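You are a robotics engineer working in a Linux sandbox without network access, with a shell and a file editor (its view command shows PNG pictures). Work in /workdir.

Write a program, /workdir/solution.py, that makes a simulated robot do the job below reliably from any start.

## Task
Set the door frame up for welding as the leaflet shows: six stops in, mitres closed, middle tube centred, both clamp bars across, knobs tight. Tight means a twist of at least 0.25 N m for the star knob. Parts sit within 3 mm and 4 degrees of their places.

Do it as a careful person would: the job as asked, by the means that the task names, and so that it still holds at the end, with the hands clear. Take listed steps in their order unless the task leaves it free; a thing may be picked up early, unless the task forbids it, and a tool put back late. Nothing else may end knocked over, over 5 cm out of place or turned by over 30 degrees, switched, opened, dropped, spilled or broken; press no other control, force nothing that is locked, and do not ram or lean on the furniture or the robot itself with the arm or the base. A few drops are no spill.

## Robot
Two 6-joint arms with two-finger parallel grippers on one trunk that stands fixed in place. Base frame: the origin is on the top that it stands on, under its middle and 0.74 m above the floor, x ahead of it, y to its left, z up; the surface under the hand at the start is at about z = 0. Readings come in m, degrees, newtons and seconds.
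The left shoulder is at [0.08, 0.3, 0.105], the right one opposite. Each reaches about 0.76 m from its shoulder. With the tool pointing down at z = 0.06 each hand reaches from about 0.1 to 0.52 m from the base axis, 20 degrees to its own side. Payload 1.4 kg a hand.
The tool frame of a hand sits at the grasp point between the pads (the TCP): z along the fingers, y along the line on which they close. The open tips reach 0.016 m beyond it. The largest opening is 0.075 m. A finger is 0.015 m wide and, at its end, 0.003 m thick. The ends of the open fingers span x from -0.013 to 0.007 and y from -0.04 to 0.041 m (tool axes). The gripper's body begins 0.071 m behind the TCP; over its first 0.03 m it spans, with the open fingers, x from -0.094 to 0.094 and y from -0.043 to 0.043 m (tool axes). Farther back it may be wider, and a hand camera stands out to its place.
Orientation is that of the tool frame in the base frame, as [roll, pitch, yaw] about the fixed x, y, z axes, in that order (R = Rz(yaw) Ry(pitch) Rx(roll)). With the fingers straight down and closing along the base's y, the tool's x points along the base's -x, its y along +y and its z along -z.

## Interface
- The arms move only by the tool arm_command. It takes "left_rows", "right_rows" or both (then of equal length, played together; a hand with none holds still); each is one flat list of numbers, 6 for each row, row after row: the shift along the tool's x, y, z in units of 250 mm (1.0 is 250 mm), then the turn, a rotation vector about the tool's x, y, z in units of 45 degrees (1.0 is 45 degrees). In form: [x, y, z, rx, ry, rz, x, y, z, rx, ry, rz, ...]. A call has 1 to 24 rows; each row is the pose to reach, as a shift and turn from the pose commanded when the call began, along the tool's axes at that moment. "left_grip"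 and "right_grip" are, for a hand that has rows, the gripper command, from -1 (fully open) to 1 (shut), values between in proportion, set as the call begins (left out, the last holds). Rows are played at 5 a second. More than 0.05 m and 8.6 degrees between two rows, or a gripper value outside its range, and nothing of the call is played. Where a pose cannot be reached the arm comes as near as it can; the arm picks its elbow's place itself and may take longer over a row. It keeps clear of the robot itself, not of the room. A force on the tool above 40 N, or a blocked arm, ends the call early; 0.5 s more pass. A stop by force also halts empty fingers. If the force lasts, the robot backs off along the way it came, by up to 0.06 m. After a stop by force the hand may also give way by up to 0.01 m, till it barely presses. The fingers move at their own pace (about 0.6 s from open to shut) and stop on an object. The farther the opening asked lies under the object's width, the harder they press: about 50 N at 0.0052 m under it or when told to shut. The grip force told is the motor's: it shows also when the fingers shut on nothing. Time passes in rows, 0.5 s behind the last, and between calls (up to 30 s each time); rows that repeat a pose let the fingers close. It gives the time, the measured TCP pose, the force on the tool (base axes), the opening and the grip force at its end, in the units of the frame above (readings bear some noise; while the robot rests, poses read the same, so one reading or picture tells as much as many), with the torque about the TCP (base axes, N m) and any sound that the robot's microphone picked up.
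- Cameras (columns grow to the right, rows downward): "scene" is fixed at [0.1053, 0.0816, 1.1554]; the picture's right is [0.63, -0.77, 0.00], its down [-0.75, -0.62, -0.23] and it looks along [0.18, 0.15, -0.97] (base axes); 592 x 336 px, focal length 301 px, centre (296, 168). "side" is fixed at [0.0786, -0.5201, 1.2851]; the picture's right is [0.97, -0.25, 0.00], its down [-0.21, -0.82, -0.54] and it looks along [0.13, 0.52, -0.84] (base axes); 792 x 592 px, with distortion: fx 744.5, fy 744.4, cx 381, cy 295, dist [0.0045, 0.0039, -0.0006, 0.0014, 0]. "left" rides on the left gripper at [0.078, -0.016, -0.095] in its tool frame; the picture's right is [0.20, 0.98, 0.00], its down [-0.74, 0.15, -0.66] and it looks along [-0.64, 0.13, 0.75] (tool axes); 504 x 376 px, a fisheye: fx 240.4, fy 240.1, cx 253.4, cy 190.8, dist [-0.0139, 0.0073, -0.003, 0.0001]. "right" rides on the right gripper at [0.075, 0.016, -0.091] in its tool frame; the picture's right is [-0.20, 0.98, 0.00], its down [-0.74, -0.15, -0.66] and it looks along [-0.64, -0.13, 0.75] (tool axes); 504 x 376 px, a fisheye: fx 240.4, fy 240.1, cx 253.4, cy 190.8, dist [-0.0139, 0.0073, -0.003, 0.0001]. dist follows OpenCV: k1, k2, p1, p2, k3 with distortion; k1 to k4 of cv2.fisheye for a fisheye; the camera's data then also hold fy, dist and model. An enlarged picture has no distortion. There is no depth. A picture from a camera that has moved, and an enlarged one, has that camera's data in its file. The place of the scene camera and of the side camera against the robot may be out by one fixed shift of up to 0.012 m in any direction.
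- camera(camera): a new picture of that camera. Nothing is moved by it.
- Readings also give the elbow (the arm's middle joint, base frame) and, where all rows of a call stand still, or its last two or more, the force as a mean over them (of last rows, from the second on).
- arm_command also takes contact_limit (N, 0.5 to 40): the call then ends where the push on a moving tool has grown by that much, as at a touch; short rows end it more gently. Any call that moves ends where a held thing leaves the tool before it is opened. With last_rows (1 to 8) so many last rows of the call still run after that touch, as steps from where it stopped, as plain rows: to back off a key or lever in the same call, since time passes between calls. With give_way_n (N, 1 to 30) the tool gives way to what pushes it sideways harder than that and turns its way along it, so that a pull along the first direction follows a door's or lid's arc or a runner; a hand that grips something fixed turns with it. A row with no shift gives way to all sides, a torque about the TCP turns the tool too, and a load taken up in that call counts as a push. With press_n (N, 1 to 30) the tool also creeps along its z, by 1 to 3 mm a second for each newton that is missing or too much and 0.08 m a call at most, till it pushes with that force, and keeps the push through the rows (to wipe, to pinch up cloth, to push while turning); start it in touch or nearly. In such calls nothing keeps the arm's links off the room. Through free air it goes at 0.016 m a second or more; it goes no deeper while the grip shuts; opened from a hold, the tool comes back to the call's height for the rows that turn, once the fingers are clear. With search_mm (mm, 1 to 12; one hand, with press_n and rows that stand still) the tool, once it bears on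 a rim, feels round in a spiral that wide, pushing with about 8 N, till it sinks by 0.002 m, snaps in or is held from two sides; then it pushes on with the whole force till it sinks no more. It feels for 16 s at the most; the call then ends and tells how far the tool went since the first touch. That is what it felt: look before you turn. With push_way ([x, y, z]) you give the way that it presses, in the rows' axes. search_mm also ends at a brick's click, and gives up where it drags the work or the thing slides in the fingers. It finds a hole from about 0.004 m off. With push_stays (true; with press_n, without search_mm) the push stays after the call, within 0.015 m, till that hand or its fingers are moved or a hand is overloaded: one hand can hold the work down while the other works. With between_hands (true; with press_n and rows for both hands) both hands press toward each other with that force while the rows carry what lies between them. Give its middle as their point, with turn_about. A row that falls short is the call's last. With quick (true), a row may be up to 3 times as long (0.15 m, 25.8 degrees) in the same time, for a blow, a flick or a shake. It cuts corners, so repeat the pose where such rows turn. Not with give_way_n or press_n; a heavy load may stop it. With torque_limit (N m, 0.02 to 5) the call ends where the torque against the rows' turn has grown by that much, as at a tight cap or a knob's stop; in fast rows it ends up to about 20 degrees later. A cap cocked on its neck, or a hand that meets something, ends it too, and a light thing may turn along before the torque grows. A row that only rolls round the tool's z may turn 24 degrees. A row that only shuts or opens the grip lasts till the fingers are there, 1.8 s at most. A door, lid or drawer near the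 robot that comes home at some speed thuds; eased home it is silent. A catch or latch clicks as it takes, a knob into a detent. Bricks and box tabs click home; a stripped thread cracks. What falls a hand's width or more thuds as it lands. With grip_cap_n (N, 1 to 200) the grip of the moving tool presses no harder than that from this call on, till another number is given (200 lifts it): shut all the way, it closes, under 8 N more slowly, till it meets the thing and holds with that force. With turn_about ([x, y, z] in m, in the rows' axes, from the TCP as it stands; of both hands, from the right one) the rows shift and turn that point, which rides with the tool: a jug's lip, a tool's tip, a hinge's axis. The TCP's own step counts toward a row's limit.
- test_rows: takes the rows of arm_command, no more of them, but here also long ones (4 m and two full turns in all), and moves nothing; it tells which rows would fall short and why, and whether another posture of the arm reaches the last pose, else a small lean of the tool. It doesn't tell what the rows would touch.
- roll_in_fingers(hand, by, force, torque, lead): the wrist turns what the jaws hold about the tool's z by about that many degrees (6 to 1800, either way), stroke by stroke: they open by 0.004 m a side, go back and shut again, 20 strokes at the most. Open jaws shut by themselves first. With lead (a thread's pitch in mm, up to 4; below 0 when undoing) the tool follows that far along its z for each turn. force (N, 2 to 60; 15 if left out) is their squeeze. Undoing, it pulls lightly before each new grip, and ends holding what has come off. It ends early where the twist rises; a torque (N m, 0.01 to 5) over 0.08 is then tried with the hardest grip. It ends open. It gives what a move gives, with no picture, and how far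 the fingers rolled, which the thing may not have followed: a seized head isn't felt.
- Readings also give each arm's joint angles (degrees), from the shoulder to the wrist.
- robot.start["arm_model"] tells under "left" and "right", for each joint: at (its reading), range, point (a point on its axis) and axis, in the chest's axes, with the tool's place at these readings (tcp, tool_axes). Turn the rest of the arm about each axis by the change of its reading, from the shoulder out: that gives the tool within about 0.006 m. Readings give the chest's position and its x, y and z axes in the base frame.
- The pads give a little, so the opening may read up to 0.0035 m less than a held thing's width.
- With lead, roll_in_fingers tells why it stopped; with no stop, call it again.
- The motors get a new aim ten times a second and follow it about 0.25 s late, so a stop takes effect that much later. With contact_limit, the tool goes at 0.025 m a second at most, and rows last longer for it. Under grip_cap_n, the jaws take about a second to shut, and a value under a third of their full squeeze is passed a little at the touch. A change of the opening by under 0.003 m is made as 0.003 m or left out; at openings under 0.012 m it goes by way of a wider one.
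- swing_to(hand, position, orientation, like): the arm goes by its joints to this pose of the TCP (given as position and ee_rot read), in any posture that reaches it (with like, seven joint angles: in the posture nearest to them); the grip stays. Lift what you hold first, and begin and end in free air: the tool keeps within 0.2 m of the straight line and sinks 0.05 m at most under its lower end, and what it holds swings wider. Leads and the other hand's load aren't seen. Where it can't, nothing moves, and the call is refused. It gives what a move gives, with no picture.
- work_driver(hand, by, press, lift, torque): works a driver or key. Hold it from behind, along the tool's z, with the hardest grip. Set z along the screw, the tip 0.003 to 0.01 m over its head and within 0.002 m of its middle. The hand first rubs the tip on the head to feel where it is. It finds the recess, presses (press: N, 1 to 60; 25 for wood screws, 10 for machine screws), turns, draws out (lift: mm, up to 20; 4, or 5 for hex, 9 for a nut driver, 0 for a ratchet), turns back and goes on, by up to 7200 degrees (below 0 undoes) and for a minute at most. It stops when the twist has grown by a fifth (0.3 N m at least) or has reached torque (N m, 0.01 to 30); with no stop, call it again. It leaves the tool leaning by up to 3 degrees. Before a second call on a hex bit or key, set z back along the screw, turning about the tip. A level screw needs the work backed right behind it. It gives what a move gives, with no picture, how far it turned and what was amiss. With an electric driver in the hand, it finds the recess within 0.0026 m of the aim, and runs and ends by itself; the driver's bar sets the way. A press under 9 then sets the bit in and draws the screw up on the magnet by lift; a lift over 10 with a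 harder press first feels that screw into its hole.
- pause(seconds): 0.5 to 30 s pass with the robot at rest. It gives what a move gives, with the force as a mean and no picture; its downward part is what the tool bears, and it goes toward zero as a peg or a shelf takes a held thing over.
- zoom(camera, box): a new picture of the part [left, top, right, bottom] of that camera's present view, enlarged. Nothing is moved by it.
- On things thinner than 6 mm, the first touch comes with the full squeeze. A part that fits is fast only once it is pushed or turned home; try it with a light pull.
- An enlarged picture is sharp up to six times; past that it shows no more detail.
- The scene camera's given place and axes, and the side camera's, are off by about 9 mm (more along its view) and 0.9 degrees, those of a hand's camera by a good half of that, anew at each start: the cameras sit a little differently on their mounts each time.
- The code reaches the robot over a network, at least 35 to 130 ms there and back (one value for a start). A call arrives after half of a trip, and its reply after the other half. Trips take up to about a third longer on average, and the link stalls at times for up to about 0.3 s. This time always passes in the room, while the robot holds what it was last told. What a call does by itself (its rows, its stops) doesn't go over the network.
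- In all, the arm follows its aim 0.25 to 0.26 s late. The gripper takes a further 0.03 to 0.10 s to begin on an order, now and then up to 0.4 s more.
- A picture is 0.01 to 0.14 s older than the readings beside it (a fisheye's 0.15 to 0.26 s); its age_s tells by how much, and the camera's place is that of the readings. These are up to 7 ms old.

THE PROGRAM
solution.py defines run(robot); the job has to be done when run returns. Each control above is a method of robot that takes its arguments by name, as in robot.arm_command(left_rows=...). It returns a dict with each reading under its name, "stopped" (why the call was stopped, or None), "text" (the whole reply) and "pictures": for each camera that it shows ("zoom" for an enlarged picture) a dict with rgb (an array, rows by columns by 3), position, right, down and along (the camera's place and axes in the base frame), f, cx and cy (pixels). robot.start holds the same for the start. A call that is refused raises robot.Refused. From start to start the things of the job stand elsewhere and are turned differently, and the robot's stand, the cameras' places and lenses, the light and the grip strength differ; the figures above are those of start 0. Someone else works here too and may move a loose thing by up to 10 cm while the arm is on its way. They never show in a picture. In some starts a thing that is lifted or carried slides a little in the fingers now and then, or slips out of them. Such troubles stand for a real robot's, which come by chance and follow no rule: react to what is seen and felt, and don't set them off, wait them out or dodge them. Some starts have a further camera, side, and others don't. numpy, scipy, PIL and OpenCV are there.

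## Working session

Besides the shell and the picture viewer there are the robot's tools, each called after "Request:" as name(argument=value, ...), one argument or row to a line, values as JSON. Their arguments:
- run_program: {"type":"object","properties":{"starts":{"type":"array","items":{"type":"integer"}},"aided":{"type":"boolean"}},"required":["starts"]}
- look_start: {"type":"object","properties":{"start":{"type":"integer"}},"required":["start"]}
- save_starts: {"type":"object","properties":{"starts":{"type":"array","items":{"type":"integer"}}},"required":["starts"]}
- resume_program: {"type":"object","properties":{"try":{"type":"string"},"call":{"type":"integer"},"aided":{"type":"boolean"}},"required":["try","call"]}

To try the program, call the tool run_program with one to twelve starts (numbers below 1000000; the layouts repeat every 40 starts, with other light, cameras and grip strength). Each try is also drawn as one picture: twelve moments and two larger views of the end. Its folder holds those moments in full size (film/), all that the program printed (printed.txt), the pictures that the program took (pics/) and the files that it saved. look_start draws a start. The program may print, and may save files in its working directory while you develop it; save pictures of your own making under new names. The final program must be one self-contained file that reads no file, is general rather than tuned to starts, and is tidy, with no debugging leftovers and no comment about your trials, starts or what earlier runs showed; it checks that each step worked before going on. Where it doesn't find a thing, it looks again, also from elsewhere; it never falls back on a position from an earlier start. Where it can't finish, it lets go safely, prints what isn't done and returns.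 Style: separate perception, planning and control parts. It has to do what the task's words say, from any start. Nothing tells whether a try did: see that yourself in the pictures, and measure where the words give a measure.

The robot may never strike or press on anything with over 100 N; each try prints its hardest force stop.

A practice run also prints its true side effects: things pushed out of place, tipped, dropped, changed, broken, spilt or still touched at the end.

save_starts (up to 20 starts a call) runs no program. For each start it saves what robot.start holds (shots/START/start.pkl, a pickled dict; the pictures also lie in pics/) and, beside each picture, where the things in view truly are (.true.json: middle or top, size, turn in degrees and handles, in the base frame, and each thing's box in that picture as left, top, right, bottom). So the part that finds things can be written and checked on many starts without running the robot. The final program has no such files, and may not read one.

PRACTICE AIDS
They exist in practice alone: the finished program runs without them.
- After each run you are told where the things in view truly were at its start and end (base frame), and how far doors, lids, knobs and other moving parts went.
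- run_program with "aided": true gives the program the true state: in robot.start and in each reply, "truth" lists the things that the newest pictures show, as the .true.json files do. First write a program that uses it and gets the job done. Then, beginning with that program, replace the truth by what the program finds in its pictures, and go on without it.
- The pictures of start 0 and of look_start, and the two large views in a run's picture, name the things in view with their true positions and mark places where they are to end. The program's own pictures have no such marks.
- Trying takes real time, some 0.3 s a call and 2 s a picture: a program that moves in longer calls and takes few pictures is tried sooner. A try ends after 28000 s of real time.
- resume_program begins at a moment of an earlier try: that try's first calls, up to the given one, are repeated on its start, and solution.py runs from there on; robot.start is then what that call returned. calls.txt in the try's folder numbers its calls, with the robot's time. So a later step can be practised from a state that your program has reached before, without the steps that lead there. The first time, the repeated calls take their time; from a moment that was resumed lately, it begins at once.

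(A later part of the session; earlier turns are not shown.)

```bash
cd /workdir && cat src/34_survey.py src/50_control.py
```

```text
# ---- finding things on the table

def ramp(values, start, end):
    return np.clip((values - start) / (end - start), 0, 1).astype(np.float32)


class TableMap:
    """A view laid flat on a level just over the table, with its colours told apart against the wood's."""
    CELL, LEVEL = 2 * MM, 0.02
    LOW, HIGH = np.array([-0.1, -1.05]), np.array([0.95, 1.05])

    def __init__(self, view, table, slant=65):
        self.view = view
        xs, ys = (np.arange(low, high, self.CELL) for low, high in zip(self.LOW, self.HIGH))
        self.points = at_height(lattice(xs, ys), self.LEVEL).reshape(len(xs), len(ys), 3)
        pixels = view.pixels(self.points)
        self.seen = view.shows(pixels) & (angle_between(view.eye - self.points, Z) < slant)
        tone = np.log(sample(cv2.GaussianBlur(view.rgb.astype(np.float32), (0, 0), 0.8), pixels) + 8)
        tone = tone @ np.array([[1, 0, 1 / 3], [-1, 1, 1 / 3], [0, -1, 1 / 3]], np.float32)
        self.on_table = self.inside(self.flattened(at_height(table, 0))) & self.seen
        usual = np.median(tone[self.on_table], 0) if self.on_table.any() else 0
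        self.red, self.yellow, self.light = np.moveaxis(tone - usual, -1, 0)
        self.wood = self.seen & (abs(self.red) < 0.07) & (abs(self.yellow) < 0.1)

    def flattened(self, points):
        """Where on the map's level some points show."""
        eye = self.view.eye
        return eye + (points - eye) * (self.LEVEL - eye[2]) / np.minimum(points[:, 2:] - eye[2], -0.02)

    def inside(self, outline):
        cells = np.clip((outline[:, :2] - self.LOW) / self.CELL, -1e4, 1e4)[:, ::-1].round().astype(np.int32)
        return cv2.fillConvexPoly(np.zeros(self.seen.shape, np.uint8), cv2.convexHull(cells), 1) > 0

    def covered_by(self, bodies):
        """The cells that show the bodies."""
        covered = np.zeros_like(self.seen)
        for body in bodies:
            for solid in body.shape.solids:
                covered |= self.inside(self.flattened(apply(body.pose, solid.corners)))
        return covered

    def against(self, values, body):
        """Which cells show a body, and how far the cell values lie over what is usual on it."""
        cells = self.covered_by([body] if body else []) & self.seen
        return cells, values - (np.median(values[cells]) if cells.any() else 0)

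    def colour(self, name, world):
        """How much each cell has of a colour. Steel and dark things on the plate show only by their brightness."""
        if name == 'brass':
            return ramp(self.yellow, 0.08, 0.22)
        if name == 'red':
            return ramp(self.red, 0.15, 0.3)
        on_plate, lighter = self.against(self.light, world.plate)
        on_rack, yellower = self.against(self.yellow, world.rack)
        grey = np.where(on_rack, ramp(yellower, -0.05, -0.11), ramp(self.yellow, -0.08, -0.17))
        grey *= ramp(self.red, 0.05, -0.03)
        if name == 'steel':
            return grey * np.where(on_plate, ramp(lighter, 0.05, 0.25), ramp(self.light, -0.45, -0.15))
        return grey * np.where(on_plate, ramp(lighter, -0.08, -0.25), ramp(self.light, 0.05, -0.15))

    def colour_of(self, part, world, others):
        """How much of its kind's colour shows at a part's place, where no higher part covers it."""
        higher = [other for other in world.parts if other.position[2] > part.position[2] + 5 * MM]
        cells = self.covered_by([part]) & ~self.covered_by([*others, *higher]) & self.seen
        return np.percentile(self.colour(part.kind.colour, world)[cells], 60) if cells.any() else 0

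    def match(self, values, patches, yaws):
        """Correlates cell values with weighted oblongs at several yaws. Returns the best score and yaw of each cell."""
        half = int(max(abs(outline).max() for outline, _ in patches) * 1.1 / self.CELL) + 12
        scores = np.full(values.shape, -1, np.float32)
        best = np.zeros_like(scores)
        for yaw in yaws:
            kernel = np.zeros((2 * half + 1, 2 * half + 1), np.float32)
            for outline, weight in patches:
                corners = (apply(turn(Z, yaw), at_height(outline, 0))[:, 1::-1] / self.CELL + half) * 16
                patch = cv2.fillConvexPoly(0 * kernel, corners.round().astype(np.int32), 1, shift=4)
                kernel += weight * patch / patch.sum()
            score = cv2.filter2D(values, -1, kernel, borderType=cv2.BORDER_CONSTANT)
            best, scores = np.where(score > scores, yaw, best), np.maximum(score, scores)
        return scores, best


def find_table(flat, plate):
    """The outline of the wood round the plate."""
    wood = cv2.morphologyEx(flat.wood.astype(np.uint8), cv2.MORPH_OPEN, np.ones((9, 9), np.uint8))
    _, labels = cv2.connectedComponents(wood)
    near = (norm(flat.points - plate.position) < 0.35) & (wood > 0)
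    cells = np.isin(labels, np.flatnonzero(np.bincount(labels[near]) > 1000))
    points = flat.view.on_level(flat.view.pixels(flat.points[cells]), 0)
    return cv2.convexHull(points[:, :2].astype(np.float32))[:, 0].astype(float)


def find_leaflet(flat, world):
    """The leaflet, by the lower edge of its board on the wood; None if it does not show."""
    paper = np.where(flat.covered_by(world.bodies()) | ~flat.seen, 0.3, ~flat.wood).astype(np.float32)
    patches = [(oblong(5, 45, -200, 200), 1), (oblong(-30, -15, -200, 200), -0.4),
               (oblong(-15, 10, 220, 240), -0.3), (oblong(-15, 10, -240, -220), -0.3)]
    scores, yaws = flat.match(paper, [(outline * MM, weight) for outline, weight in patches], np.arange(-40, 41, 2.5))
    cell = np.unravel_index((scores * flat.on_table * (flat.points[..., 0] > 0.3)).argmax(), scores.shape)
    leaflet = Body(LEAFLET, pose(at_height(flat.points[cell][:2], 0)) @ turn(Z, yaws[cell]))
    leaflet.pose, _ = fit_body(leaflet, [flat.view], [8 * MM, 8 * MM, 0, 0, 0, 1.5], world.bodies())
    return leaflet if scores[cell] > 0.55 else None


def fit_any_way(part, views, spread, others, axes=np.eye(3), searches=1):
    """Like fit_body, but a part that rolls and does not fit well is also tried on its other faces."""
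    best = fit_body(part, views, spread, others, axes, searches)
    needed = best[1] + 0.08
    for roll in (90, 180, 270) if part.kind.rolls and needed < 0.9 else ():
        at = part.pose @ turn(X, roll)
        at = at @ turn(Y, 180 * (at[2, 2] < -0.5))
        at = raised(at, part.bottom - Body(part.shape, at).bottom)
        fit = fit_body(Part(part.kind, at), views, spread, others, axes, searches)
        if fit[1] > needed:
            best, needed = fit, fit[1]
    return best


def identify(kind, views, point, yaw, world, others):
    """Tries each way that a part may lie at a point seen in the views. Returns the best part and its share of edges."""
    eye, best, found = views[0].eye, 0, (None, 0)
    for index, (rest, turns) in enumerate(kind.rests):
        for extra in turns:
            part = Part(kind, rest)
            for _ in range(3):
                height = part.position[2]
                spot = eye + (point - eye) * (height + 6 * MM - eye[2]) / (point[2] - eye[2])
                part.pose = world.laid_down(kind.shape, pose(spot) @ turn(Z, yaw + extra) @ rest)
                if abs(part.position[2] - height) < 3 * MM:
                    break
            swing = 10 if len(turns) > 2 else 2.5 * (kind is not STOP)
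            part.pose, share = fit_body(part, views, [4 * MM, 4 * MM, 0.5 * MM, 0, 0, swing], others)
            score = (share - 0.25) * unhidden(part, views, others) - 0.05 * bool(index)
            if score > best:
                best, found = score, (part, share)
    return found


def find_parts(flat, world, kind, count, others, enlarge, least=0.4):
    """Looks for a count of new parts of a kind. Returns all that show a least share of their edges, the surest first.

    The function enlarge gives sharper views of some points.
    """
    alike = [body for body in world.bodies(world.plate) if body is not world.rack
             and (kind.colour != 'red' or body not in world.parts or body.kind is kind)]
    free = flat.on_table & ~flat.covered_by(alike) & ~grey_dilation(flat.covered_by(others), 9)
    values = flat.colour(kind.colour, world) * free
    x, y = kind.patch / 2 - MM
    gap, rim = (12 * MM if x > y else 5 * MM), 5 * MM
    patches = [(oblong(-x, x, -y, y), 1), (oblong(x + gap, x + gap + rim, -y, y), -0.35),
               (oblong(-x - gap - rim, -x - gap, -y, y), -0.35),
               (oblong(-x, x, y + rim, y + 2 * rim), -0.25), (oblong(-x, x, -y - 2 * rim, -y - rim), -0.25)]
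    scores, yaws = flat.match(values, patches, np.arange(0, 180, 4) if x > y else (0, 45))
    near_plate = grey_dilation(flat.covered_by([world.plate]), 15)
    scores = (scores > 0.25) * (scores + 0.6 * ~near_plate)     # its holes and shadows mislead, so it comes last
    found, sure = [], 0
    for tried in range(count + 14):
        cell = np.unravel_index(scores.argmax(), scores.shape)
        if not scores[cell] or (sure >= count and tried >= count + 3):
            break
        around = oblong(-x - 2 * y, x + 2 * y, -2 * y, 2 * y) if x > y else ring(2 * y)
        around = apply(pose(flat.points[cell]) @ turn(Z, yaws[cell]), at_height(around, 0))
        part, share = identify(kind, enlarge(around), flat.points[cell], yaws[cell], world, [*others, *world.bodies()])
        if share > least and clearance(part.position, world.parts) > 4 * MM:
            found.append((2 * share + scores[cell], part))
            sure += share > 0.55
        scores[flat.inside(around)] = 0
    return [part for _, part in sorted(found, key=lambda entry: -entry[0])]


def find_furniture(view):
    """The world without its loose parts; corrects the view's camera by the plate. None if the plate does not show."""
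    plate = find_drilled(view, PLATE, HOLES, PLATE_TOP)
    if plate is None:
        return None
    world = World(plate.pose)
    align_on_plate([view], world, 0.01, 0.6, searches=1)
    world.rack = find_drilled(view, RACK, RACK_HOLES, RACK_TOP, [world.plate])
    world.table = find_table(TableMap(view, world.table), world.plate)
    world.leaflet = find_leaflet(TableMap(view, world.table), world)
    world.wall = Body(WALL, pose(world.table[:, 0].max() * X))
    return world


def check_seats(views, flat, world, others):
    """Measures how the parts sit in their seats, forgets those that are gone and notes those that have come.

    A part that has only fallen about into a seat counts as loose; a knob, which may have caught its thread, does not.
    """
    align_on_plate(views, world, 1 * MM, 0.05, others)
    spreads = {STOP: [MM, MM, 0, 0, 0, 0], KNOB: [MM, MM, 3 * MM, 0, 0, 15]}
    for kind, seats in STEPS:
        known = {part.seat: part for part in world.of_kind(kind)}
        spread = spreads.get(kind, [2 * MM, 2 * MM, 0, 0, 0, 1.5])
        for name in seats:
            if name not in known and len(world.of_kind(kind)) == len(seats):
                continue
            seat = world.seat_pose(kind, name)
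            part = known.get(name) or Part(kind, seat)
            around = [*others, *world.bodies(part)]
            place, share = (fit_body if name in known else fit_any_way)(part, views, spread, around, seat[:3, :3])
            colour = flat.colour_of(Part(kind, place), world, others)
            if name not in known and share > 0.5 and colour > 0.5:
                was_set = world.settings[kind, name] and place[:3, 1] @ seat[:3, 1] > 0.5
                part.seat = name if was_set or kind is KNOB else None
                world.parts.append(part)
            elif name in known and share + colour < 0.75 and unhidden(part, views, around) > 0.3:
                world.parts.remove(part)
            if share > 0.4:
                part.pose = place if kind is not STOP else seat


def update_parts(view, world, others, enlarge):
    """Forgets the parts that are no longer where they were, and looks for all that are missing."""
    for part in world.loose():
        around = [*others, *world.bodies(part)]
        if unhidden(part, [view], around) > 0.5:
            part.pose, share = fit_body(part, [view], [1.5 * MM, 1.5 * MM, 0, 0, 0, 1.5], around)
            if share < 0.42:
                world.parts.remove(part)
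    flat = TableMap(view, world.table)
    if world.settings or world.failures:
        frame = apply(world.plate.pose, at_height(oblong(-0.088, 0.088, -0.138, 0.138), 0.015))
        check_seats(enlarge(frame), flat, world, others)
    for kind, seats in STEPS:
        missing = len(seats) - len(world.of_kind(kind))
        if missing > 0:
            found = find_parts(flat, world, kind, missing, others, enlarge)
            world.parts += [part for part in found if not world.is_dismissed(part)][:missing]


# ======================================================================================
# Control
# ======================================================================================

class Stopped(Trouble):
    """The robot ended a move early."""


def fewest_joints(J, error, scatter):
    """Joint changes that take most of an error away, using no joint whose scatter costs more than it gains."""
    best = (np.inf, None)
    for used in itertools.product((False, True), repeat=6):
        part = J * used
        change = np.linalg.solve(part.T @ part + 0.5 * np.eye(6), part.T @ error)
        effort = 0.4 * ((part * scatter) ** 2).sum() + 0.1 * sum(used) + 0.5 * change @ change
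        cost = ((error - part @ change) ** 2).sum() + effort
        if any(used) and cost < best[0]:
            best = (cost, change)
    return best[1]


class Arm:
    """Drives one arm by its joints and makes up for their friction and backlash.

    A joint trails its command by a lag that depends on the way it last moved, and the link
    trails the motor by the backlash. Joint angles in and out of this class are the links'.
    """
    LAG = np.array([[-0.42, -1.25, -1.40, -1.35, -1.0, -0.75], [0.42, 1.15, 0.90, 1.30, 1.0, 0.75]])
    BACKLASH = np.array([0.135, 0.07, 0.04, 0.07, 0.15, 0.065])
    BREAKAWAY = np.array([0.25, 0.35, 0.30, 0.35, 0.30, 0.25])      # what a pulse needs beyond the lag
    SCATTER = np.array([0.10, 0.20, 0.27, 0.20, 0.10, 0.10])        # how far a pulse misses its aim
    REST = 0.75                                                     # share of the lag kept at rest
    ROW_SHIFT, ROW_TURN = 0.042, np.radians(7.8)

    def __init__(self, robot, hand):
        self.robot, self.hand = robot, hand
        self.read, self.play = np.zeros(6), np.zeros(6)     # the motors' angles, and the links' against them
        self._take(robot.start)
        self.eye = View(robot.start['pictures'][hand])
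        self.model = ArmModel(hand, inverse(self.read_pose) @ self.eye.given, self.permits)
        self.lag, self.breakaway = self.LAG.copy(), np.tile(self.BREAKAWAY, (2, 1))
        self.way, self.command, self.first_posture = np.ones(6), self.read, self.read
        self.load = None            # the part in the fingers
        self.held = None            # its pose in the tool frame

    # ---- state

    def _take(self, reply):
        rotation = Rotation.from_euler('xyz', reply[self.hand + '_ee_rot'], degrees=True).as_matrix()
        self.read_pose = pose(reply[self.hand + '_position'], rotation)
        read = joint_angles(self.hand, self.read_pose)
        if not np.isfinite(read).all():
            read = np.delete(np.array(reply[self.hand + '_joint angles'], float), 2)
        self.read, self.play = read, np.clip(self.play - 0.7 * (read - self.read), -self.BACKLASH, self.BACKLASH)
        self.width, self.twist = reply[self.hand + '_width'], abs(reply[self.hand + '_ft_torque'][2])

    @property
    def q(self):
        return self.read + self.play

    @property
    def tool(self):
        return self.model.tool(self.q)

    @property
    def load_pose(self):
        return self.tool @ self.held

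    @property
    def holding(self):
        return self.load is not None and self.width > 0.006

    @property
    def parked(self):
        return abs(self.q - PARKED).max() < 4

    @property
    def fingers(self):
        return Body(finger_shape(round(self.width / MM)), self.tool)

    @staticmethod
    def _friction(q):
        """How the friction scales with the posture: the shoulder's grows with the reach."""
        scale = np.ones(6)
        scale[1] = 0.5 + 0.66 * np.sin(np.radians(q[1])) + 0.35 * np.sin(np.radians(q[1] + q[2] - ELBOW_BEND))
        return np.maximum(scale, 0.5)

    def _command_for(self, q, share=1.0):
        lag = np.where(self.way > 0, self.lag[1], self.lag[0]) * self._friction(q)
        return q + self.BACKLASH * self.way + share * lag

    # ---- calls

    def anchor(self):
        """Commands the arm to where it is, so that it is known from where the relative rows count."""
        q = self.command = np.clip(self.read, JOINT_MIN + 1, JOINT_MAX - 1)
        T = tool_pose(self.hand, q)
        with contextlib.suppress(self.robot.Refused):
            self._take(self.robot.swing_to(
                hand=self.hand, position=T[:3, 3].tolist(), like=np.insert(q, 2, 0).tolist(),
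                orientation=Rotation.from_matrix(T[:3, :3]).as_euler('xyz', degrees=True).tolist()))

    def _rows(self, commands):
        steps = as_step(inverse(tool_pose(self.hand, self.command)) @ tool_pose(self.hand, commands))
        for before, rotation in zip(steps[:, 3:], steps[1:, 3:]):
            if norm(rotation - before) > np.pi:     # keeps the turns counting on past half a circle
                rotation -= 2 * np.pi * unit(rotation)
        return {self.hand + '_rows': (steps / np.repeat([0.25, np.pi / 4], 3)).ravel().tolist()}

    def _send(self, commands, **options):
        """Plays joint commands as rows, split where a row or a call would be too long."""
        joints = [self.command]
        for q in np.clip(commands, JOINT_MIN + 0.3, JOINT_MAX - 0.3):
            for count in itertools.count(1):
                between = np.linspace(joints[-1], q, count + 1)
                T = tool_pose(self.hand, between)
                steps = as_step(inverse(T[:-1]) @ T[1:])
                if norm(steps[:, :3]).max() < self.ROW_SHIFT and norm(steps[:, 3:]).max() < self.ROW_TURN:
                    break
            joints += list(between[1:])
        joints = np.array(joints[1:])
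        for batch in np.array_split(joints, -(-len(joints) // 18)):
            try:
                reply = self.robot.arm_command(**self._rows(batch), **options)
            except self.robot.Refused as refusal:
                raise Trouble('a move was refused') from refusal
            self._take(reply)
            self.command = batch[-1]
            if reply['stopped'] or 'out of reach' in reply['text']:
                self.anchor()
            if reply['stopped']:
                raise Stopped(reply['stopped'])
            if 'would meet' in reply['text']:
                raise Trouble('the robot is in its own way')

    def permits(self, path):
        """Asks the robot, without moving, whether it would let the arm go through some postures."""
        legs = np.diff(np.r_[[self.q], path], axis=0)
        lengths = abs(legs).max(1) + 1e-6
        counts = 1 + (lengths / lengths.sum() * (24 - len(legs))).astype(int)
        commands = np.concatenate([np.linspace(end - leg, end, count + 1)[1:] + np.clip(4 * leg, *1.3 * self.LAG)
                                   for end, leg, count in zip(path, legs, counts)])
        try:
            reply = self.robot.test_rows(**self._rows(np.clip(commands, JOINT_MIN + 1, JOINT_MAX - 1)))
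        except self.robot.Refused:
            return True
        return 'would meet' not in reply['text']

    # ---- moves

    def follow(self, path, free=True, **options):
        """Moves through joint angles; in free air the joints' lags are learnt from the outcome."""
        last, command, commands, travel = self.q, self.command, [], np.zeros(6)
        for q in path:
            moving, before = abs(q - last) > 0.08, self.way
            self.way = np.where(moving, np.sign(q - last), self.way)
            if (self.way != before).any() or not commands:
                commands.append(np.where(moving & ((self.way != before) | (not commands)),
                                         self._command_for(last, self.REST), command))
            command = np.where(moving, self._command_for(q), command)
            commands.append(command)
            travel = travel * (self.way == before) + moving * abs(q - last)
            last = np.where(moving, q, last)
        self._send(commands + [command], **options)
        self.play = np.where(travel > 0.6, -self.BACKLASH * self.way, self.play)
        if free:
            seen = (self.command - self.read) / self._friction(self.read)
            for joint in np.flatnonzero(travel > 0.8):
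                side = int(self.way[joint] > 0)
                usual = self.LAG[side, joint]
                self.lag[side, joint] += 0.3 * (np.clip(seen[joint], usual - 0.8, usual + 0.8) - self.lag[side, joint])

    def move_to(self, tool, step=0.012, **options):
        self.follow(straight(self.model, self.tool, tool, step), **options)

    def rise(self):
        """Goes straight up to the hover, as far as the arm reaches."""
        path = self.model.solve(raised(self.tool, np.linspace(0, HOVER, 5)[1:]))
        self.follow(path[np.isfinite(path).all(1)])

    def angle_about(self, axis, tool):
        """How far the tool has gone clockwise from a pose about the z of another."""
        return -heading((inverse(axis) @ self.tool @ inverse(tool) @ axis)[:3, 0])

    def circle(self, axis, tool, angle, step=4, **options):
        """Goes round the z of one pose until the tool stands clockwise by an angle from another."""
        now = self.angle_about(axis, tool)
        angles = np.linspace(now, angle, int(abs(angle - now) / step) + 2)[1:]
        path = self.model.solve(axis @ turn(Z, -angles) @ inverse(axis) @ tool)
        if not np.isfinite(path).all():
            raise Trouble('a place is out of reach')
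        self.follow(path, **options)

    def nudge(self, change):
        """Moves joints by fractions of a degree: a short pulse breaks each loose, friction stops it."""
        before, moving = self.q, change != 0
        self.way = np.where(moving, np.sign(change), self.way)
        side, joints = (self.way > 0).astype(int), np.arange(6)
        rest = np.where(moving, self._command_for(before, self.REST), self.command)
        pulse = self._command_for(before + 1.2 * change) + self.way * self.breakaway[side, joints]
        after = self._command_for(before + change, self.REST)
        self._send([rest, np.where(moving, pulse, rest), np.where(moving, after, rest)])
        short = (change - (self.q - before)) * self.way
        self.breakaway[side, joints] += moving * np.clip(0.6 * short, -0.15, 0.15)
        self.breakaway = np.clip(self.breakaway, -0.3, 0.9)

    def settle(self, target, point=None, shift=0.5 * MM, height=MM, lean=0.6, spin=0.4, rounds=20, sight=None):
        """Brings the tool to a pose, judged at a point that rides with it. Tells whether it got there.

        The function sight, if given, corrects the arm's model before the pose counts as reached.
        """
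        point = target[:3, 3] if point is None else point
        scale, confirmed = np.array([shift, shift, height, lean, lean, spin]), sight is None
        for _ in range(rounds):
            wanted = target @ inverse(self.tool)
            here = apply(inverse(wanted), point[None])[0]
            error = np.r_[point - here, np.degrees(as_step(wanted)[3:])] / scale
            if max(norm(error[:2]), abs(error[2]), norm(error[3:5]), abs(error[5])) > 1:
                J = self.model.jacobian(self.q, here) / scale[:, None]
                self.nudge(np.clip(fewest_joints(J, error, self.SCATTER), -2, 2))
                confirmed = sight is None
            elif confirmed:
                return True
            else:
                sight()
                confirmed = True
        return False

    def carry_to(self, at, step=0.012, **options):
        self.move_to(at @ inverse(self.held), step, **options)

    def settle_load(self, at, **precision):
        return self.settle(at @ inverse(self.held), at[:3, 3], **precision)

    def set_opening(self, opening, rows=4, **options):
        self._send([self.command] * rows, **{self.hand + '_grip': 1 - 2 * min(opening / FULL_OPENING, 1)}, **options)

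    def grip(self, part, hold):
        """Shuts the fingers on a part, which they centre and turn to lie along them."""
        self.set_opening(0)
        self.load = part
        off = as_step(inverse(self.tool) @ part.pose @ hold.grasp)
        self.held = small_move(off * [1, 0, 1, 0, 1, 0]) @ inverse(hold.grasp)
        if abs(self.width + 1.5 * MM - hold.width) > 6 * MM:
            self.release(hold.opening, part.pose)
            raise Trouble(f'the fingers missed a {part.kind.name}')

    def release(self, opening, at):
        self.load.pose, self.load = at, None
        self.set_opening(opening)

    # ---- pictures

    def look(self, points=None, margin=0):
        """A picture from the hand: the whole, or enlarged round some points."""
        camera = self.eye.camera = self.tool @ self.model.mount
        if points is None:
            picture = self.robot.camera(camera=self.hand)['pictures'][self.hand]
        else:
            pixels, border = self.eye.pixels(points), margin / self.eye.pixel_size(points).mean()
            low = np.clip(pixels.min(0) - border, 0, self.eye.size - 20)
            high = np.clip(pixels.max(0) + border, low + 20, self.eye.size)
            picture = self.robot.zoom(camera=self.hand, box=[*map(float, low), *map(float, high)])['pictures']['zoom']
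        return View(picture, camera)


class FixedCamera:
    """Takes enlarged pictures with a camera that overlooks the table."""

    def __init__(self, robot, name):
        self.robot, self.name, self.eye = robot, name, View(robot.start['pictures'][name])

    def _zoom(self, corner, size):
        return self.robot.zoom(camera=self.name, box=np.r_[corner, corner + size].tolist())['pictures']['zoom']

    def overview(self, tiles=3):
        """A sharp picture of all that it sees."""
        whole, size = self.robot.camera(camera=self.name)['pictures'][self.name], self.eye.size / tiles
        pictures = [self._zoom(corner * size, size) for corner in lattice(range(tiles), range(tiles))]
        return View(stitch(whole, pictures, tiles), self.eye.camera)

    def close_ups(self, points):
        """The sharpest pictures that it gives of some points, in tiles."""
        pixels, size = self.eye.pixels(points), self.eye.size / 6
        counts = np.minimum(np.ceil(np.ptp(pixels, axis=0) / size), 6).astype(int)
        first = np.clip((pixels.min(0) + pixels.max(0) - counts * size) / 2, 0, self.eye.size - counts * size)
        corners = first + lattice(*map(range, counts)) * size
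        return [View(self._zoom(corner, size), self.eye.camera) for corner in corners]
```

```bash
cd /workdir && cat src/40_plan.py
```

```text
# ======================================================================================
# Planning
# ======================================================================================

HOVER = 0.045           # a hand looks from this far over its work, and comes and goes straight up and down
LINK_RADIUS = 0.045
ROBOT_BERTH = 0.04      # an arm may refuse to come nearer than this to the robot's own body
WIGGLE = np.array([0.3, 0, 0, 0.3, 0.3, 0])     # degrees that the joints swing to and fro as they settle
BRINK_ROOM = 4 * MM     # room that is planned under a part to be set on an edge, for the lower finger
RELAY_COST = 4          # of putting a part down on the way, against a cost of 1 for an awkward grasp


class NoWay(Trouble):
    """An arm cannot get to a posture."""


class Surroundings:
    """What one arm has to keep clear of while the other is parked."""

    def __init__(self, world, models, hand, without=None):
        self.model, self.robot = models[hand], [POLE, *trunks(models, hand)]
        self.bodies = [*world.bodies(without), *trunks(models, hand)]

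    def room_for(self, points, limit=0.02):
        return np.minimum(clearance(points, self.bodies, limit), points[..., 2])

    def room_for_links(self, q):
        return clearance(self.model.links(q), self.bodies, 0.02 + LINK_RADIUS).min(-1) - LINK_RADIUS

    def room_from_robot(self, q, points):
        """How far the links and points that ride with the tool stay from the robot's own body."""
        links = clearance(self.model.links(q), self.robot, ROBOT_BERTH + LINK_RADIUS).min(-1) - LINK_RADIUS
        return np.minimum(clearance(apply(self.model.tool(q), points), self.robot, ROBOT_BERTH).min(-1), links)

    def permits_work(self, q, points):
        """Whether the robot lets the arm come down to the first of some postures and go through them all."""
        if self.room_from_robot(q, points).min() > 0.99 * ROBOT_BERTH:
            return True
        tucked = np.r_[min(q[0, 0], 30), TUCKED[1:]]
        high = self.model.solve(raised(self.model.tool(q[0]), HOVER))
        return self.model.permits([tucked, high if joint_room(high) > 0 else q[0], *q, q[-1] + WIGGLE, q[-1] - WIGGLE])


def hand_margin(points):
    """The room that points of the hand need: little at the fingertips, more farther up."""
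    return np.interp(points[:, 2], [-0.07, 0.005], [4 * MM, 1.2 * MM])


def straight(model, start, end, step):
    """Joint angles that take the tool from one pose to another in steps of a given length."""
    move = as_step(inverse(start) @ end)
    count = int(max(norm(move[:3]), 0.1 * norm(move[3:])) / step) + 1
    path = model.solve(np.array([start @ small_move(move * (i + 1) / count) for i in range(count)]))
    if not np.isfinite(path).all():
        raise Trouble('a place is out of reach')
    return path


# ---- ways through the air

def path_room(around, path, points):
    """The room that the arm and points riding with its tool have along a path: from all things, and from the robot."""
    samples = [path[:1]]
    for start, end in zip(path, path[1:]):
        count = int(abs((end - start) * [1, 1, 1, 0.6, 0.6, 0.4]).max() / 2) + 1
        samples.append(np.linspace(start, end, count + 1)[1:])
    q = np.concatenate(samples)
    room = np.minimum(around.room_for(apply(around.model.tool(q), points)).min(1), around.room_for_links(q))
    return room, around.room_from_robot(q, points)


def ways_between(model, start, goal):
    """Paths between two postures: first low ones, then with the arm raised and drawn in, then roundabout ones."""
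    def way_out(q, lift, tuck):
        lifted = model.solve(raised(model.tool(q), lift))
        lifted = lifted if joint_room(lifted) > 0 else q
        return [q, lifted, lifted + tuck * (TUCKED - lifted) * [0, 1, 1, 1, 1, 0]]

    for lift, tuck in ((0, 0), (0.025, 0), (0.05, 0), (0, 0.3), (0.05, 0.3), (0, 0.6), (0.05, 0.6), (0, 1), (0.08, 1)):
        yield np.array(way_out(start, lift, tuck) + way_out(goal, lift, tuck)[::-1])
    rng = np.random.default_rng(0)
    for _ in range(150):
        first, last = way_out(start, 0.03, 0)[:2], way_out(goal, 0.03, 0)[1::-1]
        via = first[1] + rng.uniform(size=6) * (last[0] - first[1]) + rng.normal(size=6) * [15, 12, 15, 12, 15, 20]
        if joint_room(via) > 2:
            yield np.array([*first, via, *last])


def plan_path(around, start, goal, points):
    """The first way between two postures that keeps well clear, or else the roomiest."""
    best, found = 2 * MM, None
    for path in ways_between(around.model, start, goal):
        room, berth = path_room(around, path, points)
        room = np.minimum(room, berth / 2)
        clear = room.min() >= min(0.018, room[0] - MM, room[-1] - MM) and (room[4:-4] > 0.01).all()
        if (clear or room[2:].min() > best) and (berth.min() > 0.99 * ROBOT_BERTH or around.model.permits(path[1:])):
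            best, found = room[2:].min(), path[1:]
            if clear:
                break
    if found is None:
        raise NoWay('no free way for the arm')
    return found


def calibration_postures(around, plate, room, seed, count=10):
    """Postures with some room, as unlike each other as can be, from which the hand's camera sees the plate."""
    model = around.model
    q = np.random.default_rng(seed).uniform([-40, 0, 40, 35, 62, -100], [70, 55, 110, 84, 118, 100], (6000, 6))
    tools = model.tool(q)
    cameras = tools @ model.mount @ turn(X, 15)
    aims = plate.position - cameras[:, :3, 3]
    good = ((abs(tools[:, 2, 3] - 0.16) < 0.04) & (abs(tools[:, 0, 3] - 0.33) < 0.13)
            & (angle_between(tools[:, :3, 2], -Z) < 35) & (angle_between(aims, cameras[:, :3, 2]) < 24))
    good[good] = around.room_for(apply(tools[good], hand_shape(model.hand, 75).corners), room).min(1) >= room
    q = q[good & (norm(aims) <= max(0.27, np.sort(norm(aims[good]))[:26].max()))]
    chosen = [0]
    for _ in range(count - 1):
        chosen.append(norm((q[:, None] - q[chosen]) / [1, 1, 1, 1, 0.7, 2]).min(1).argmax())
    return sorted(q[chosen], key=lambda posture: posture[5])


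# ---- grasps, and ways of a part to its seat

def failure_cost(failures, hand, tools):
    """What tool poses cost for being like those that came to nothing."""
    def likeness(failed):
        steps = as_step((inverse(failed) @ tools).reshape(-1, 4, 4)).reshape(*tools.shape[:-2], 6)
        return np.maximum(1 - norm(steps / np.repeat([0.04, 0.7], 3)), 0)

    return 2 * sum(likeness(failed) for name, failed in failures if name == hand)


class Hold:
    """How one hand holds a part that lies at a pose: the tool in the part's frame, and how far to open."""

    def __init__(self, site, key, gap):
        side, twin, grasp = self.key = key
        self.site, self.hand, self.at = site, list(HANDS)[side], site.poses[twin]
        self.grasp, self.width = site.kind.grasps[grasp], site.kind.widths[grasp]
        self.opening = self.width + gap

    @property
    def tool(self):
        return self.at @ self.grasp


class Site:
    """A pose of a part with the cost of each hand, twin and grasp there.

    Costs are first rough, and are made exact only for the holds that a plan wants.
    """
    GAPS = ((16 * MM, 0), (11 * MM, 0.3), (7 * MM, 0.9))     # the jaws' spare opening and its cost

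    def __init__(self, world, models, kind, at, part=None, seat=None):
        self.models, self.kind, self.part, self.seat, self.failures = models, kind, part, seat, world.failures
        self.poses, self.holds = at @ kind.twins, {}
        self.around = {hand: Surroundings(world, models, hand, part) for hand in HANDS}
        self.costs = np.array([self._rough_costs(hand) for hand in HANDS]) + norm(at[:3, 3] - world.plate.position) / 2

    def _tools(self, spin):
        return self.poses[:, None] @ turn(Z, -spin) @ self.kind.grasps

    def _rough_costs(self, hand):
        """Costs by lean, reach and the room of the hand's corners."""
        stroke, tools = self.kind.stroke if self.seat else 0, self._tools(0)
        lean = angle_between(tools[..., :3, 2], -Z)
        corners = hand_shape(hand, round(self.kind.widths.min() / MM) + 7).corners
        good = lean < (21 if stroke else 62)
        good[good] = (tools[good][:, 2, :3] @ corners.T + tools[good][:, 2, 3:] > hand_margin(corners)).all(1)
        room = np.full(lean.shape, 90.0)
        for height, spin in [(0, 0), (HOVER, 0)] + [(0, spin) for spin in range(stroke, 0, -32)]:
            q = self.models[hand].solve(raised(self._tools(spin)[good], height))
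            room[good] = np.minimum(room[good], joint_room(q, 6 if height else 14))
            good &= room > 2.5
        if good.any() and (self.part or self.seat):
            good[good] = (self.around[hand].room_for(apply(tools[good], corners), 5 * MM) > hand_margin(corners)).all(1)
        costs = (lean / (25 if self.seat else 35)) ** 2 + np.maximum(1 - room / 12, 0) ** 2
        return np.where(good, costs + failure_cost(self.failures, hand, tools), np.inf)

    def best_hold(self, side, grasp, tolerance=0):
        """The cheapest hold with a hand and grasp, or None if a closer look adds over a tolerance to its cost."""
        key = side, self.costs[side, :, grasp].argmin(), grasp
        if key not in self.holds:
            self.holds[key], extra = self._look_closer(key)
            self.costs[key] += extra
            if extra > tolerance:
                return None
        return self.holds[key]

    def least_cost(self):
        """The cost of its best hold, if one of the few that seem best will do."""
        for _ in range(8):
            side, _, grasp = np.unravel_index(self.costs.argmin(), self.costs.shape)
            if self.costs.min() == np.inf or self.best_hold(side, grasp):
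                return self.costs.min()
        return min((self.costs[key] for key in self.holds), default=np.inf)

    def _look_closer(self, key):
        """The hold with the widest opening that has room all the way down, and what it costs on top."""
        for gap, cost in self.GAPS:
            hold = Hold(self, key, gap)
            tools, around = raised(hold.tool, np.array([HOVER, 0.025, 0.012, 0])), self.around[hold.hand]
            q, skin = around.model.solve(tools), hand_shape(hold.hand, round(hold.opening / MM)).skin
            if around.room_for_links(q).min() < 0:
                break
            spare = (around.room_for(apply(tools, skin), 8 * MM) - hand_margin(skin)).min()
            if spare > 0 and Body(self.kind.shape, hold.at).distance(apply(hold.tool, skin), 3 * MM).min() > 2 * MM:
                if not around.permits_work(q, skin[::3]):
                    break
                closeness = max(0.99 - around.room_from_robot(q, skin[::3]).min() / ROBOT_BERTH, 0)
                return hold, cost + max(0.6 - spare / (4 * MM), 0) + 3 * closeness
        return None, np.inf


def free_poses(world, models, kind, part, rests):
    """Poses on bare table where a part may be put down: the roomiest in each patch of the table."""
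    spots = at_height(lattice(np.arange(0.12, 0.52, 0.02), np.arange(-0.7, 0.71, 0.02)), 0)
    spots = spots[[world.room_on_table(spot) > kind.shape.reach + 0.05 for spot in spots]]
    spots = spots[norm(spots - POLE.position) > 0.17]
    bodies = [*world.bodies(part), *(model.trunk() for model in models.values())]
    line = np.linspace(-X, X, 9) * (kind.patch[0] - kind.patch[1]) / 2 + 4 * MM * Z
    patches = np.unique((spots[:, :2] / [0.13, 0.17]).round(), axis=0, return_inverse=True)[1].ravel()
    found = []
    for rest in rests:
        upright = rest[2, 2] > 0.9
        for yaw in np.arange(0, 360 / len(kind.twins) if upright else 360, 30):
            places = pose(spots) @ turn(Z, yaw)
            room = clearance(apply(places, line), bodies, 0.07).min(1) - kind.patch[1] / 2
            for patch in np.unique(patches[room > 0.025]):
                found.append(places[np.argmax(room * (patches == patch))] @ rest)
    return found


def cheapest_move(kind, starts, goals, relays):
    """The first move of the cheapest way from a start to a goal, with up to three stops on the table.

    Returns the holds for picking up and for putting down, or None.
    """
    ends, sites = [*goals, *relays], [*goals, *relays, *starts]
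    costs = np.array([site.costs.min(1) for site in sites]) + kind.costs / 2
    for attempt in range(1500):
        onward = np.r_[np.zeros(len(goals)), np.full(len(relays), np.inf)]
        for _ in range(4):
            putting = costs[:len(ends)] + onward[:, None, None]
            total = (costs + putting.min(0)).reshape(len(sites), -1)
            onward[len(goals):] = total[len(goals):len(ends)].min(1) + RELAY_COST
        here = len(ends) + total[len(ends):].min(1).argmin()
        if total[here].min() == np.inf:
            return None
        holds = []
        while here >= len(goals) and len(holds) < 8:
            side, grasp = divmod(total[here].argmin(), len(kind.grasps))
            there = putting[:, side, grasp].argmin()
            for index in (here, there):
                holds.append(sites[index].best_hold(side, grasp, attempt / 150))
                costs[index] = sites[index].costs.min(1) + kind.costs / 2
            here = there
        if all(holds):
            return holds[:2], total[len(ends):].min()
    return None


def plan_move(world, models, parts, seats):
    """The next move that brings one of some parts of a kind to, or nearer to, one of the seats."""
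    kind = parts[0].kind
    starts = [Site(world, models, kind, part.pose, part=part) for part in parts]
    own = parts[0] if len(parts) == 1 else None
    goals = [Site(world, models, kind, world.plate.pose @ at, own, name) for name, at in seats.items()]
    found = cheapest_move(kind, starts, goals, [])
    if found is None or found[1] > RELAY_COST + 1:
        rests = [rest for rest, _ in kind.rests[:1 + (found is None)]]
        relays = [Site(world, models, kind, at) for at in free_poses(world, models, kind, own, rests)]
        found = cheapest_move(kind, starts, goals, relays) or found
    return found and found[0]


def plan_clearing(world, models, part, hold=None, rests=None):
    """A move that takes a part to bare table; with a hold, in that hold."""
    kind, start = part.kind, hold.site if hold else Site(world, models, part.kind, part.pose, part=part)
    if hold:
        start.costs[:], start.costs[hold.key] = np.inf, 0
    rests = rests or [rest for rest, _ in kind.rests]
    goals = [Site(world, models, kind, at) for at in free_poses(world, models, kind, None, rests)]
    found = goals and cheapest_move(kind, [start], goals, [])
    return found and found[0]


def plan_rolling(world, models, part):
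    """A move that sets a rolled part on an edge, from which it tips onto a right face, or else to a handier place."""
    rolled = 90 * np.sign(part.pose[2, 1])
    brinks = [raised(resting(part.shape, turn(X, rolled + tilt)), BRINK_ROOM) for tilt in (-58, 58)]
    return plan_clearing(world, models, part, rests=brinks) or plan_clearing(world, models, part)


def plan_retreat(world, models, hold):
    """Where a part goes that cannot go where it was meant to: back, or to bare table if it was perched."""
    move = Part(hold.site.kind, hold.at).perched and plan_clearing(world, models, hold.site.part, hold)
    return move[1] if move else hold


def between_neighbours(world, part, seat):
    """A tube's seat, shifted along the tube to where it has most room from the other tubes."""
    shifts = np.linspace(-MM, MM, 21) * (part.kind.colour == 'steel')
    tubes = [other for other in world.parts if other.seat and other.kind.colour == 'steel' and other is not part]
    seats = seat @ pose(np.outer(shifts, X))
    room = clearance(apply(seats @ pose(part.kind.stages[-2]), part.shape.skin), tubes, 4 * MM).min(1)
    return seats[np.argmax(room - 0.1 * abs(shifts))]


# ---- raking parts that no hand can grasp where they lie

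Rake = collections.namedtuple('Rake', 'hand part start end')


def rake_tools(part, face):
    """Poses of shut fingers behind a part, their tips just over the ground; the best for pushing come first."""
    lean, aside, roll = lattice((10, 20, 28, 35, 42, 49, 55), (0, -30, 30, -60, 60, -90, 90), range(-180, 180, 30)).T
    order = np.argsort(lean / 40 + abs(aside) / 45 + 2 * abs(abs(roll) - 90) / 90)
    tilts = (turn(Z, aside) @ turn(Y, lean) @ turn(Z, roll - aside) @ TOOL_DOWN)[order]
    frame = pose(at_height(part.position[:2], part.bottom)) @ turn(Z, face)
    rear, _, height = (apply(inverse(frame), part.corners) * [-1, 1, 1]).max(0)
    x, y, z = np.moveaxis(apply(tilts, finger_shape(0).skin), -1, 0)
    up = 3 * MM - z.min(1)
    front, tip = (np.where(z + up[:, None] < top, x, -1).max(1) for top in (height + 3 * MM, 6 * MM))
    touching = (z + up[:, None] < height + 3 * MM) & (x > front[:, None] - 3 * MM)
    shifts = np.c_[-rear - 7 * MM - front, -(y * touching).sum(1) / touching.sum(1), up]
    return (frame @ pose(shifts) @ tilts)[front - tip < 1.5 * height]


def rake_outcomes(world, models, part):
    """The free ways to push a part, each with the cost of grasping it afterwards or its distance from the arms."""
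    kind, others = part.kind, world.bodies(part)
    feet = np.array([arm_foot(hand) for hand in HANDS])
    if kind.long:
        ways = lattice(heading(part.pose[:3, 0]) + np.arange(0, 360, 90), (-25, 0, 25))
    else:
        ways = lattice(range(0, 360, 15), [0])
    for (face, aside), length in itertools.product(ways, (0.03, 0.06, 0.09)):
        way = turn(Z, face + aside)[:3, 0]
        sweep = pose(np.linspace(0 * way, length * way, 9) + 2 * MM * Z) @ part.pose
        room = clearance(apply(sweep, part.shape.skin), [*others, *trunks(models)]).min(1)
        if room.min() >= min(1.5 * MM, room[0]) and world.room_on_table(sweep[-1, :3, 3]) > kind.shape.reach:
            cost = Site(world, models, kind, pose(length * way) @ part.pose, part=part).least_cost()
            cost = min(cost, 8 + 20 * abs(norm(feet - sweep[-1, :3, 3]) - 0.3).min())
            endwise = abs(part.pose[:3, 0] @ way) > 0.8 and kind.long
            yield cost + abs(aside) / 50 + 2 * endwise + 1 - room[-1] / 0.02, part, face, (length + 0.01) * way


def plan_rake(world, models, parts):
    """The rake with the best outcome for one of some parts."""
    outcomes = [outcome for part in parts for outcome in rake_outcomes(world, models, part)]
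    for _, part, face, shift in sorted(outcomes, key=lambda outcome: outcome[0]):
        starts = rake_tools(part, face)
        tools = pose(np.r_[[HOVER * Z], np.linspace(0 * shift, shift, 5), [shift + HOVER * Z]]) @ starts[:, None]
        candidates = []
        for hand in HANDS:
            around, shape = Surroundings(world, models, hand, part), hand_shape(hand, 0)
            q = around.model.solve(tools)
            good = (joint_room(q, 8).min(1) > 3) & (failure_cost(world.failures, hand, starts) < 3)
            for points in (shape.corners, shape.skin[::3]):
                if good.any():
                    good[good] = (around.room_for(apply(tools[good], points), 5 * MM) > hand_margin(points)).all((1, 2))
            candidates += [(index, hand, around, q[index]) for index in np.flatnonzero(good)]
        for index, hand, around, q in sorted(candidates, key=lambda candidate: candidate[:2])[:40]:
            if around.room_for_links(q).min() > 0 and around.permits_work(q, hand_shape(hand, 0).skin[::3]):
                return Rake(hand, part, starts[index], tools[index, -2])
    return None


# ---- the next thing to do

def wants_work(world, part):
    """Whether a seated part needs a hand again; once it is built over, only if it is nearly out of bounds."""
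    if part.kind is KNOB:
        return part.seat not in world.tight
    settings, later = world.settings[part.kind, part.seat], KINDS[KINDS.index(part.kind) + 1]
    leeway = part.kind.leeway + 0.4 * MM * max(settings - 2, 0) if world.open_seats(later) else np.inf
    return not world.tight and settings < 10 and world.misfit(part) > min(leeway, 2.4 * MM)


def choices(world, models):
    """What could be done next, the most urgent first: moves, rakes, or a kind of which a part has to be found."""
    due = world.due
    for part in filter(world.is_over_plate, world.loose()):
        if part.kind is due:
            yield plan_move(world, models, [part], world.open_seats(due))
        yield plan_clearing(world, models, part)
    for kind, seats in STEPS:
        needed_now = kind is due and not world.loose(due)
        if len(world.of_kind(kind)) < len(seats) and (needed_now or kind not in world.sought):
            yield kind
    for kind, seats in STEPS:
        for part in world.of_kind(kind):
            if part.seat and wants_work(world, part):
                yield plan_move(world, models, [part], {part.seat: seats[part.seat]})
        if kind is due:
            yield plan_move(world, models, world.loose(due), world.open_seats(due))
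            yield from (plan_rolling(world, models, part) for part in world.loose(due) if part.rolled)
            yield plan_rake(world, models, world.loose(due))
            for part in world.loose():
                if part.kind is not due and clearance(part.corners, world.loose(due), 0.08).min() < 0.08:
                    yield plan_clearing(world, models, part)
            return


def plan_next(world, models):
    """The most urgent thing that can be done, or None."""
    return next(filter(None, choices(world, models)), None)
```

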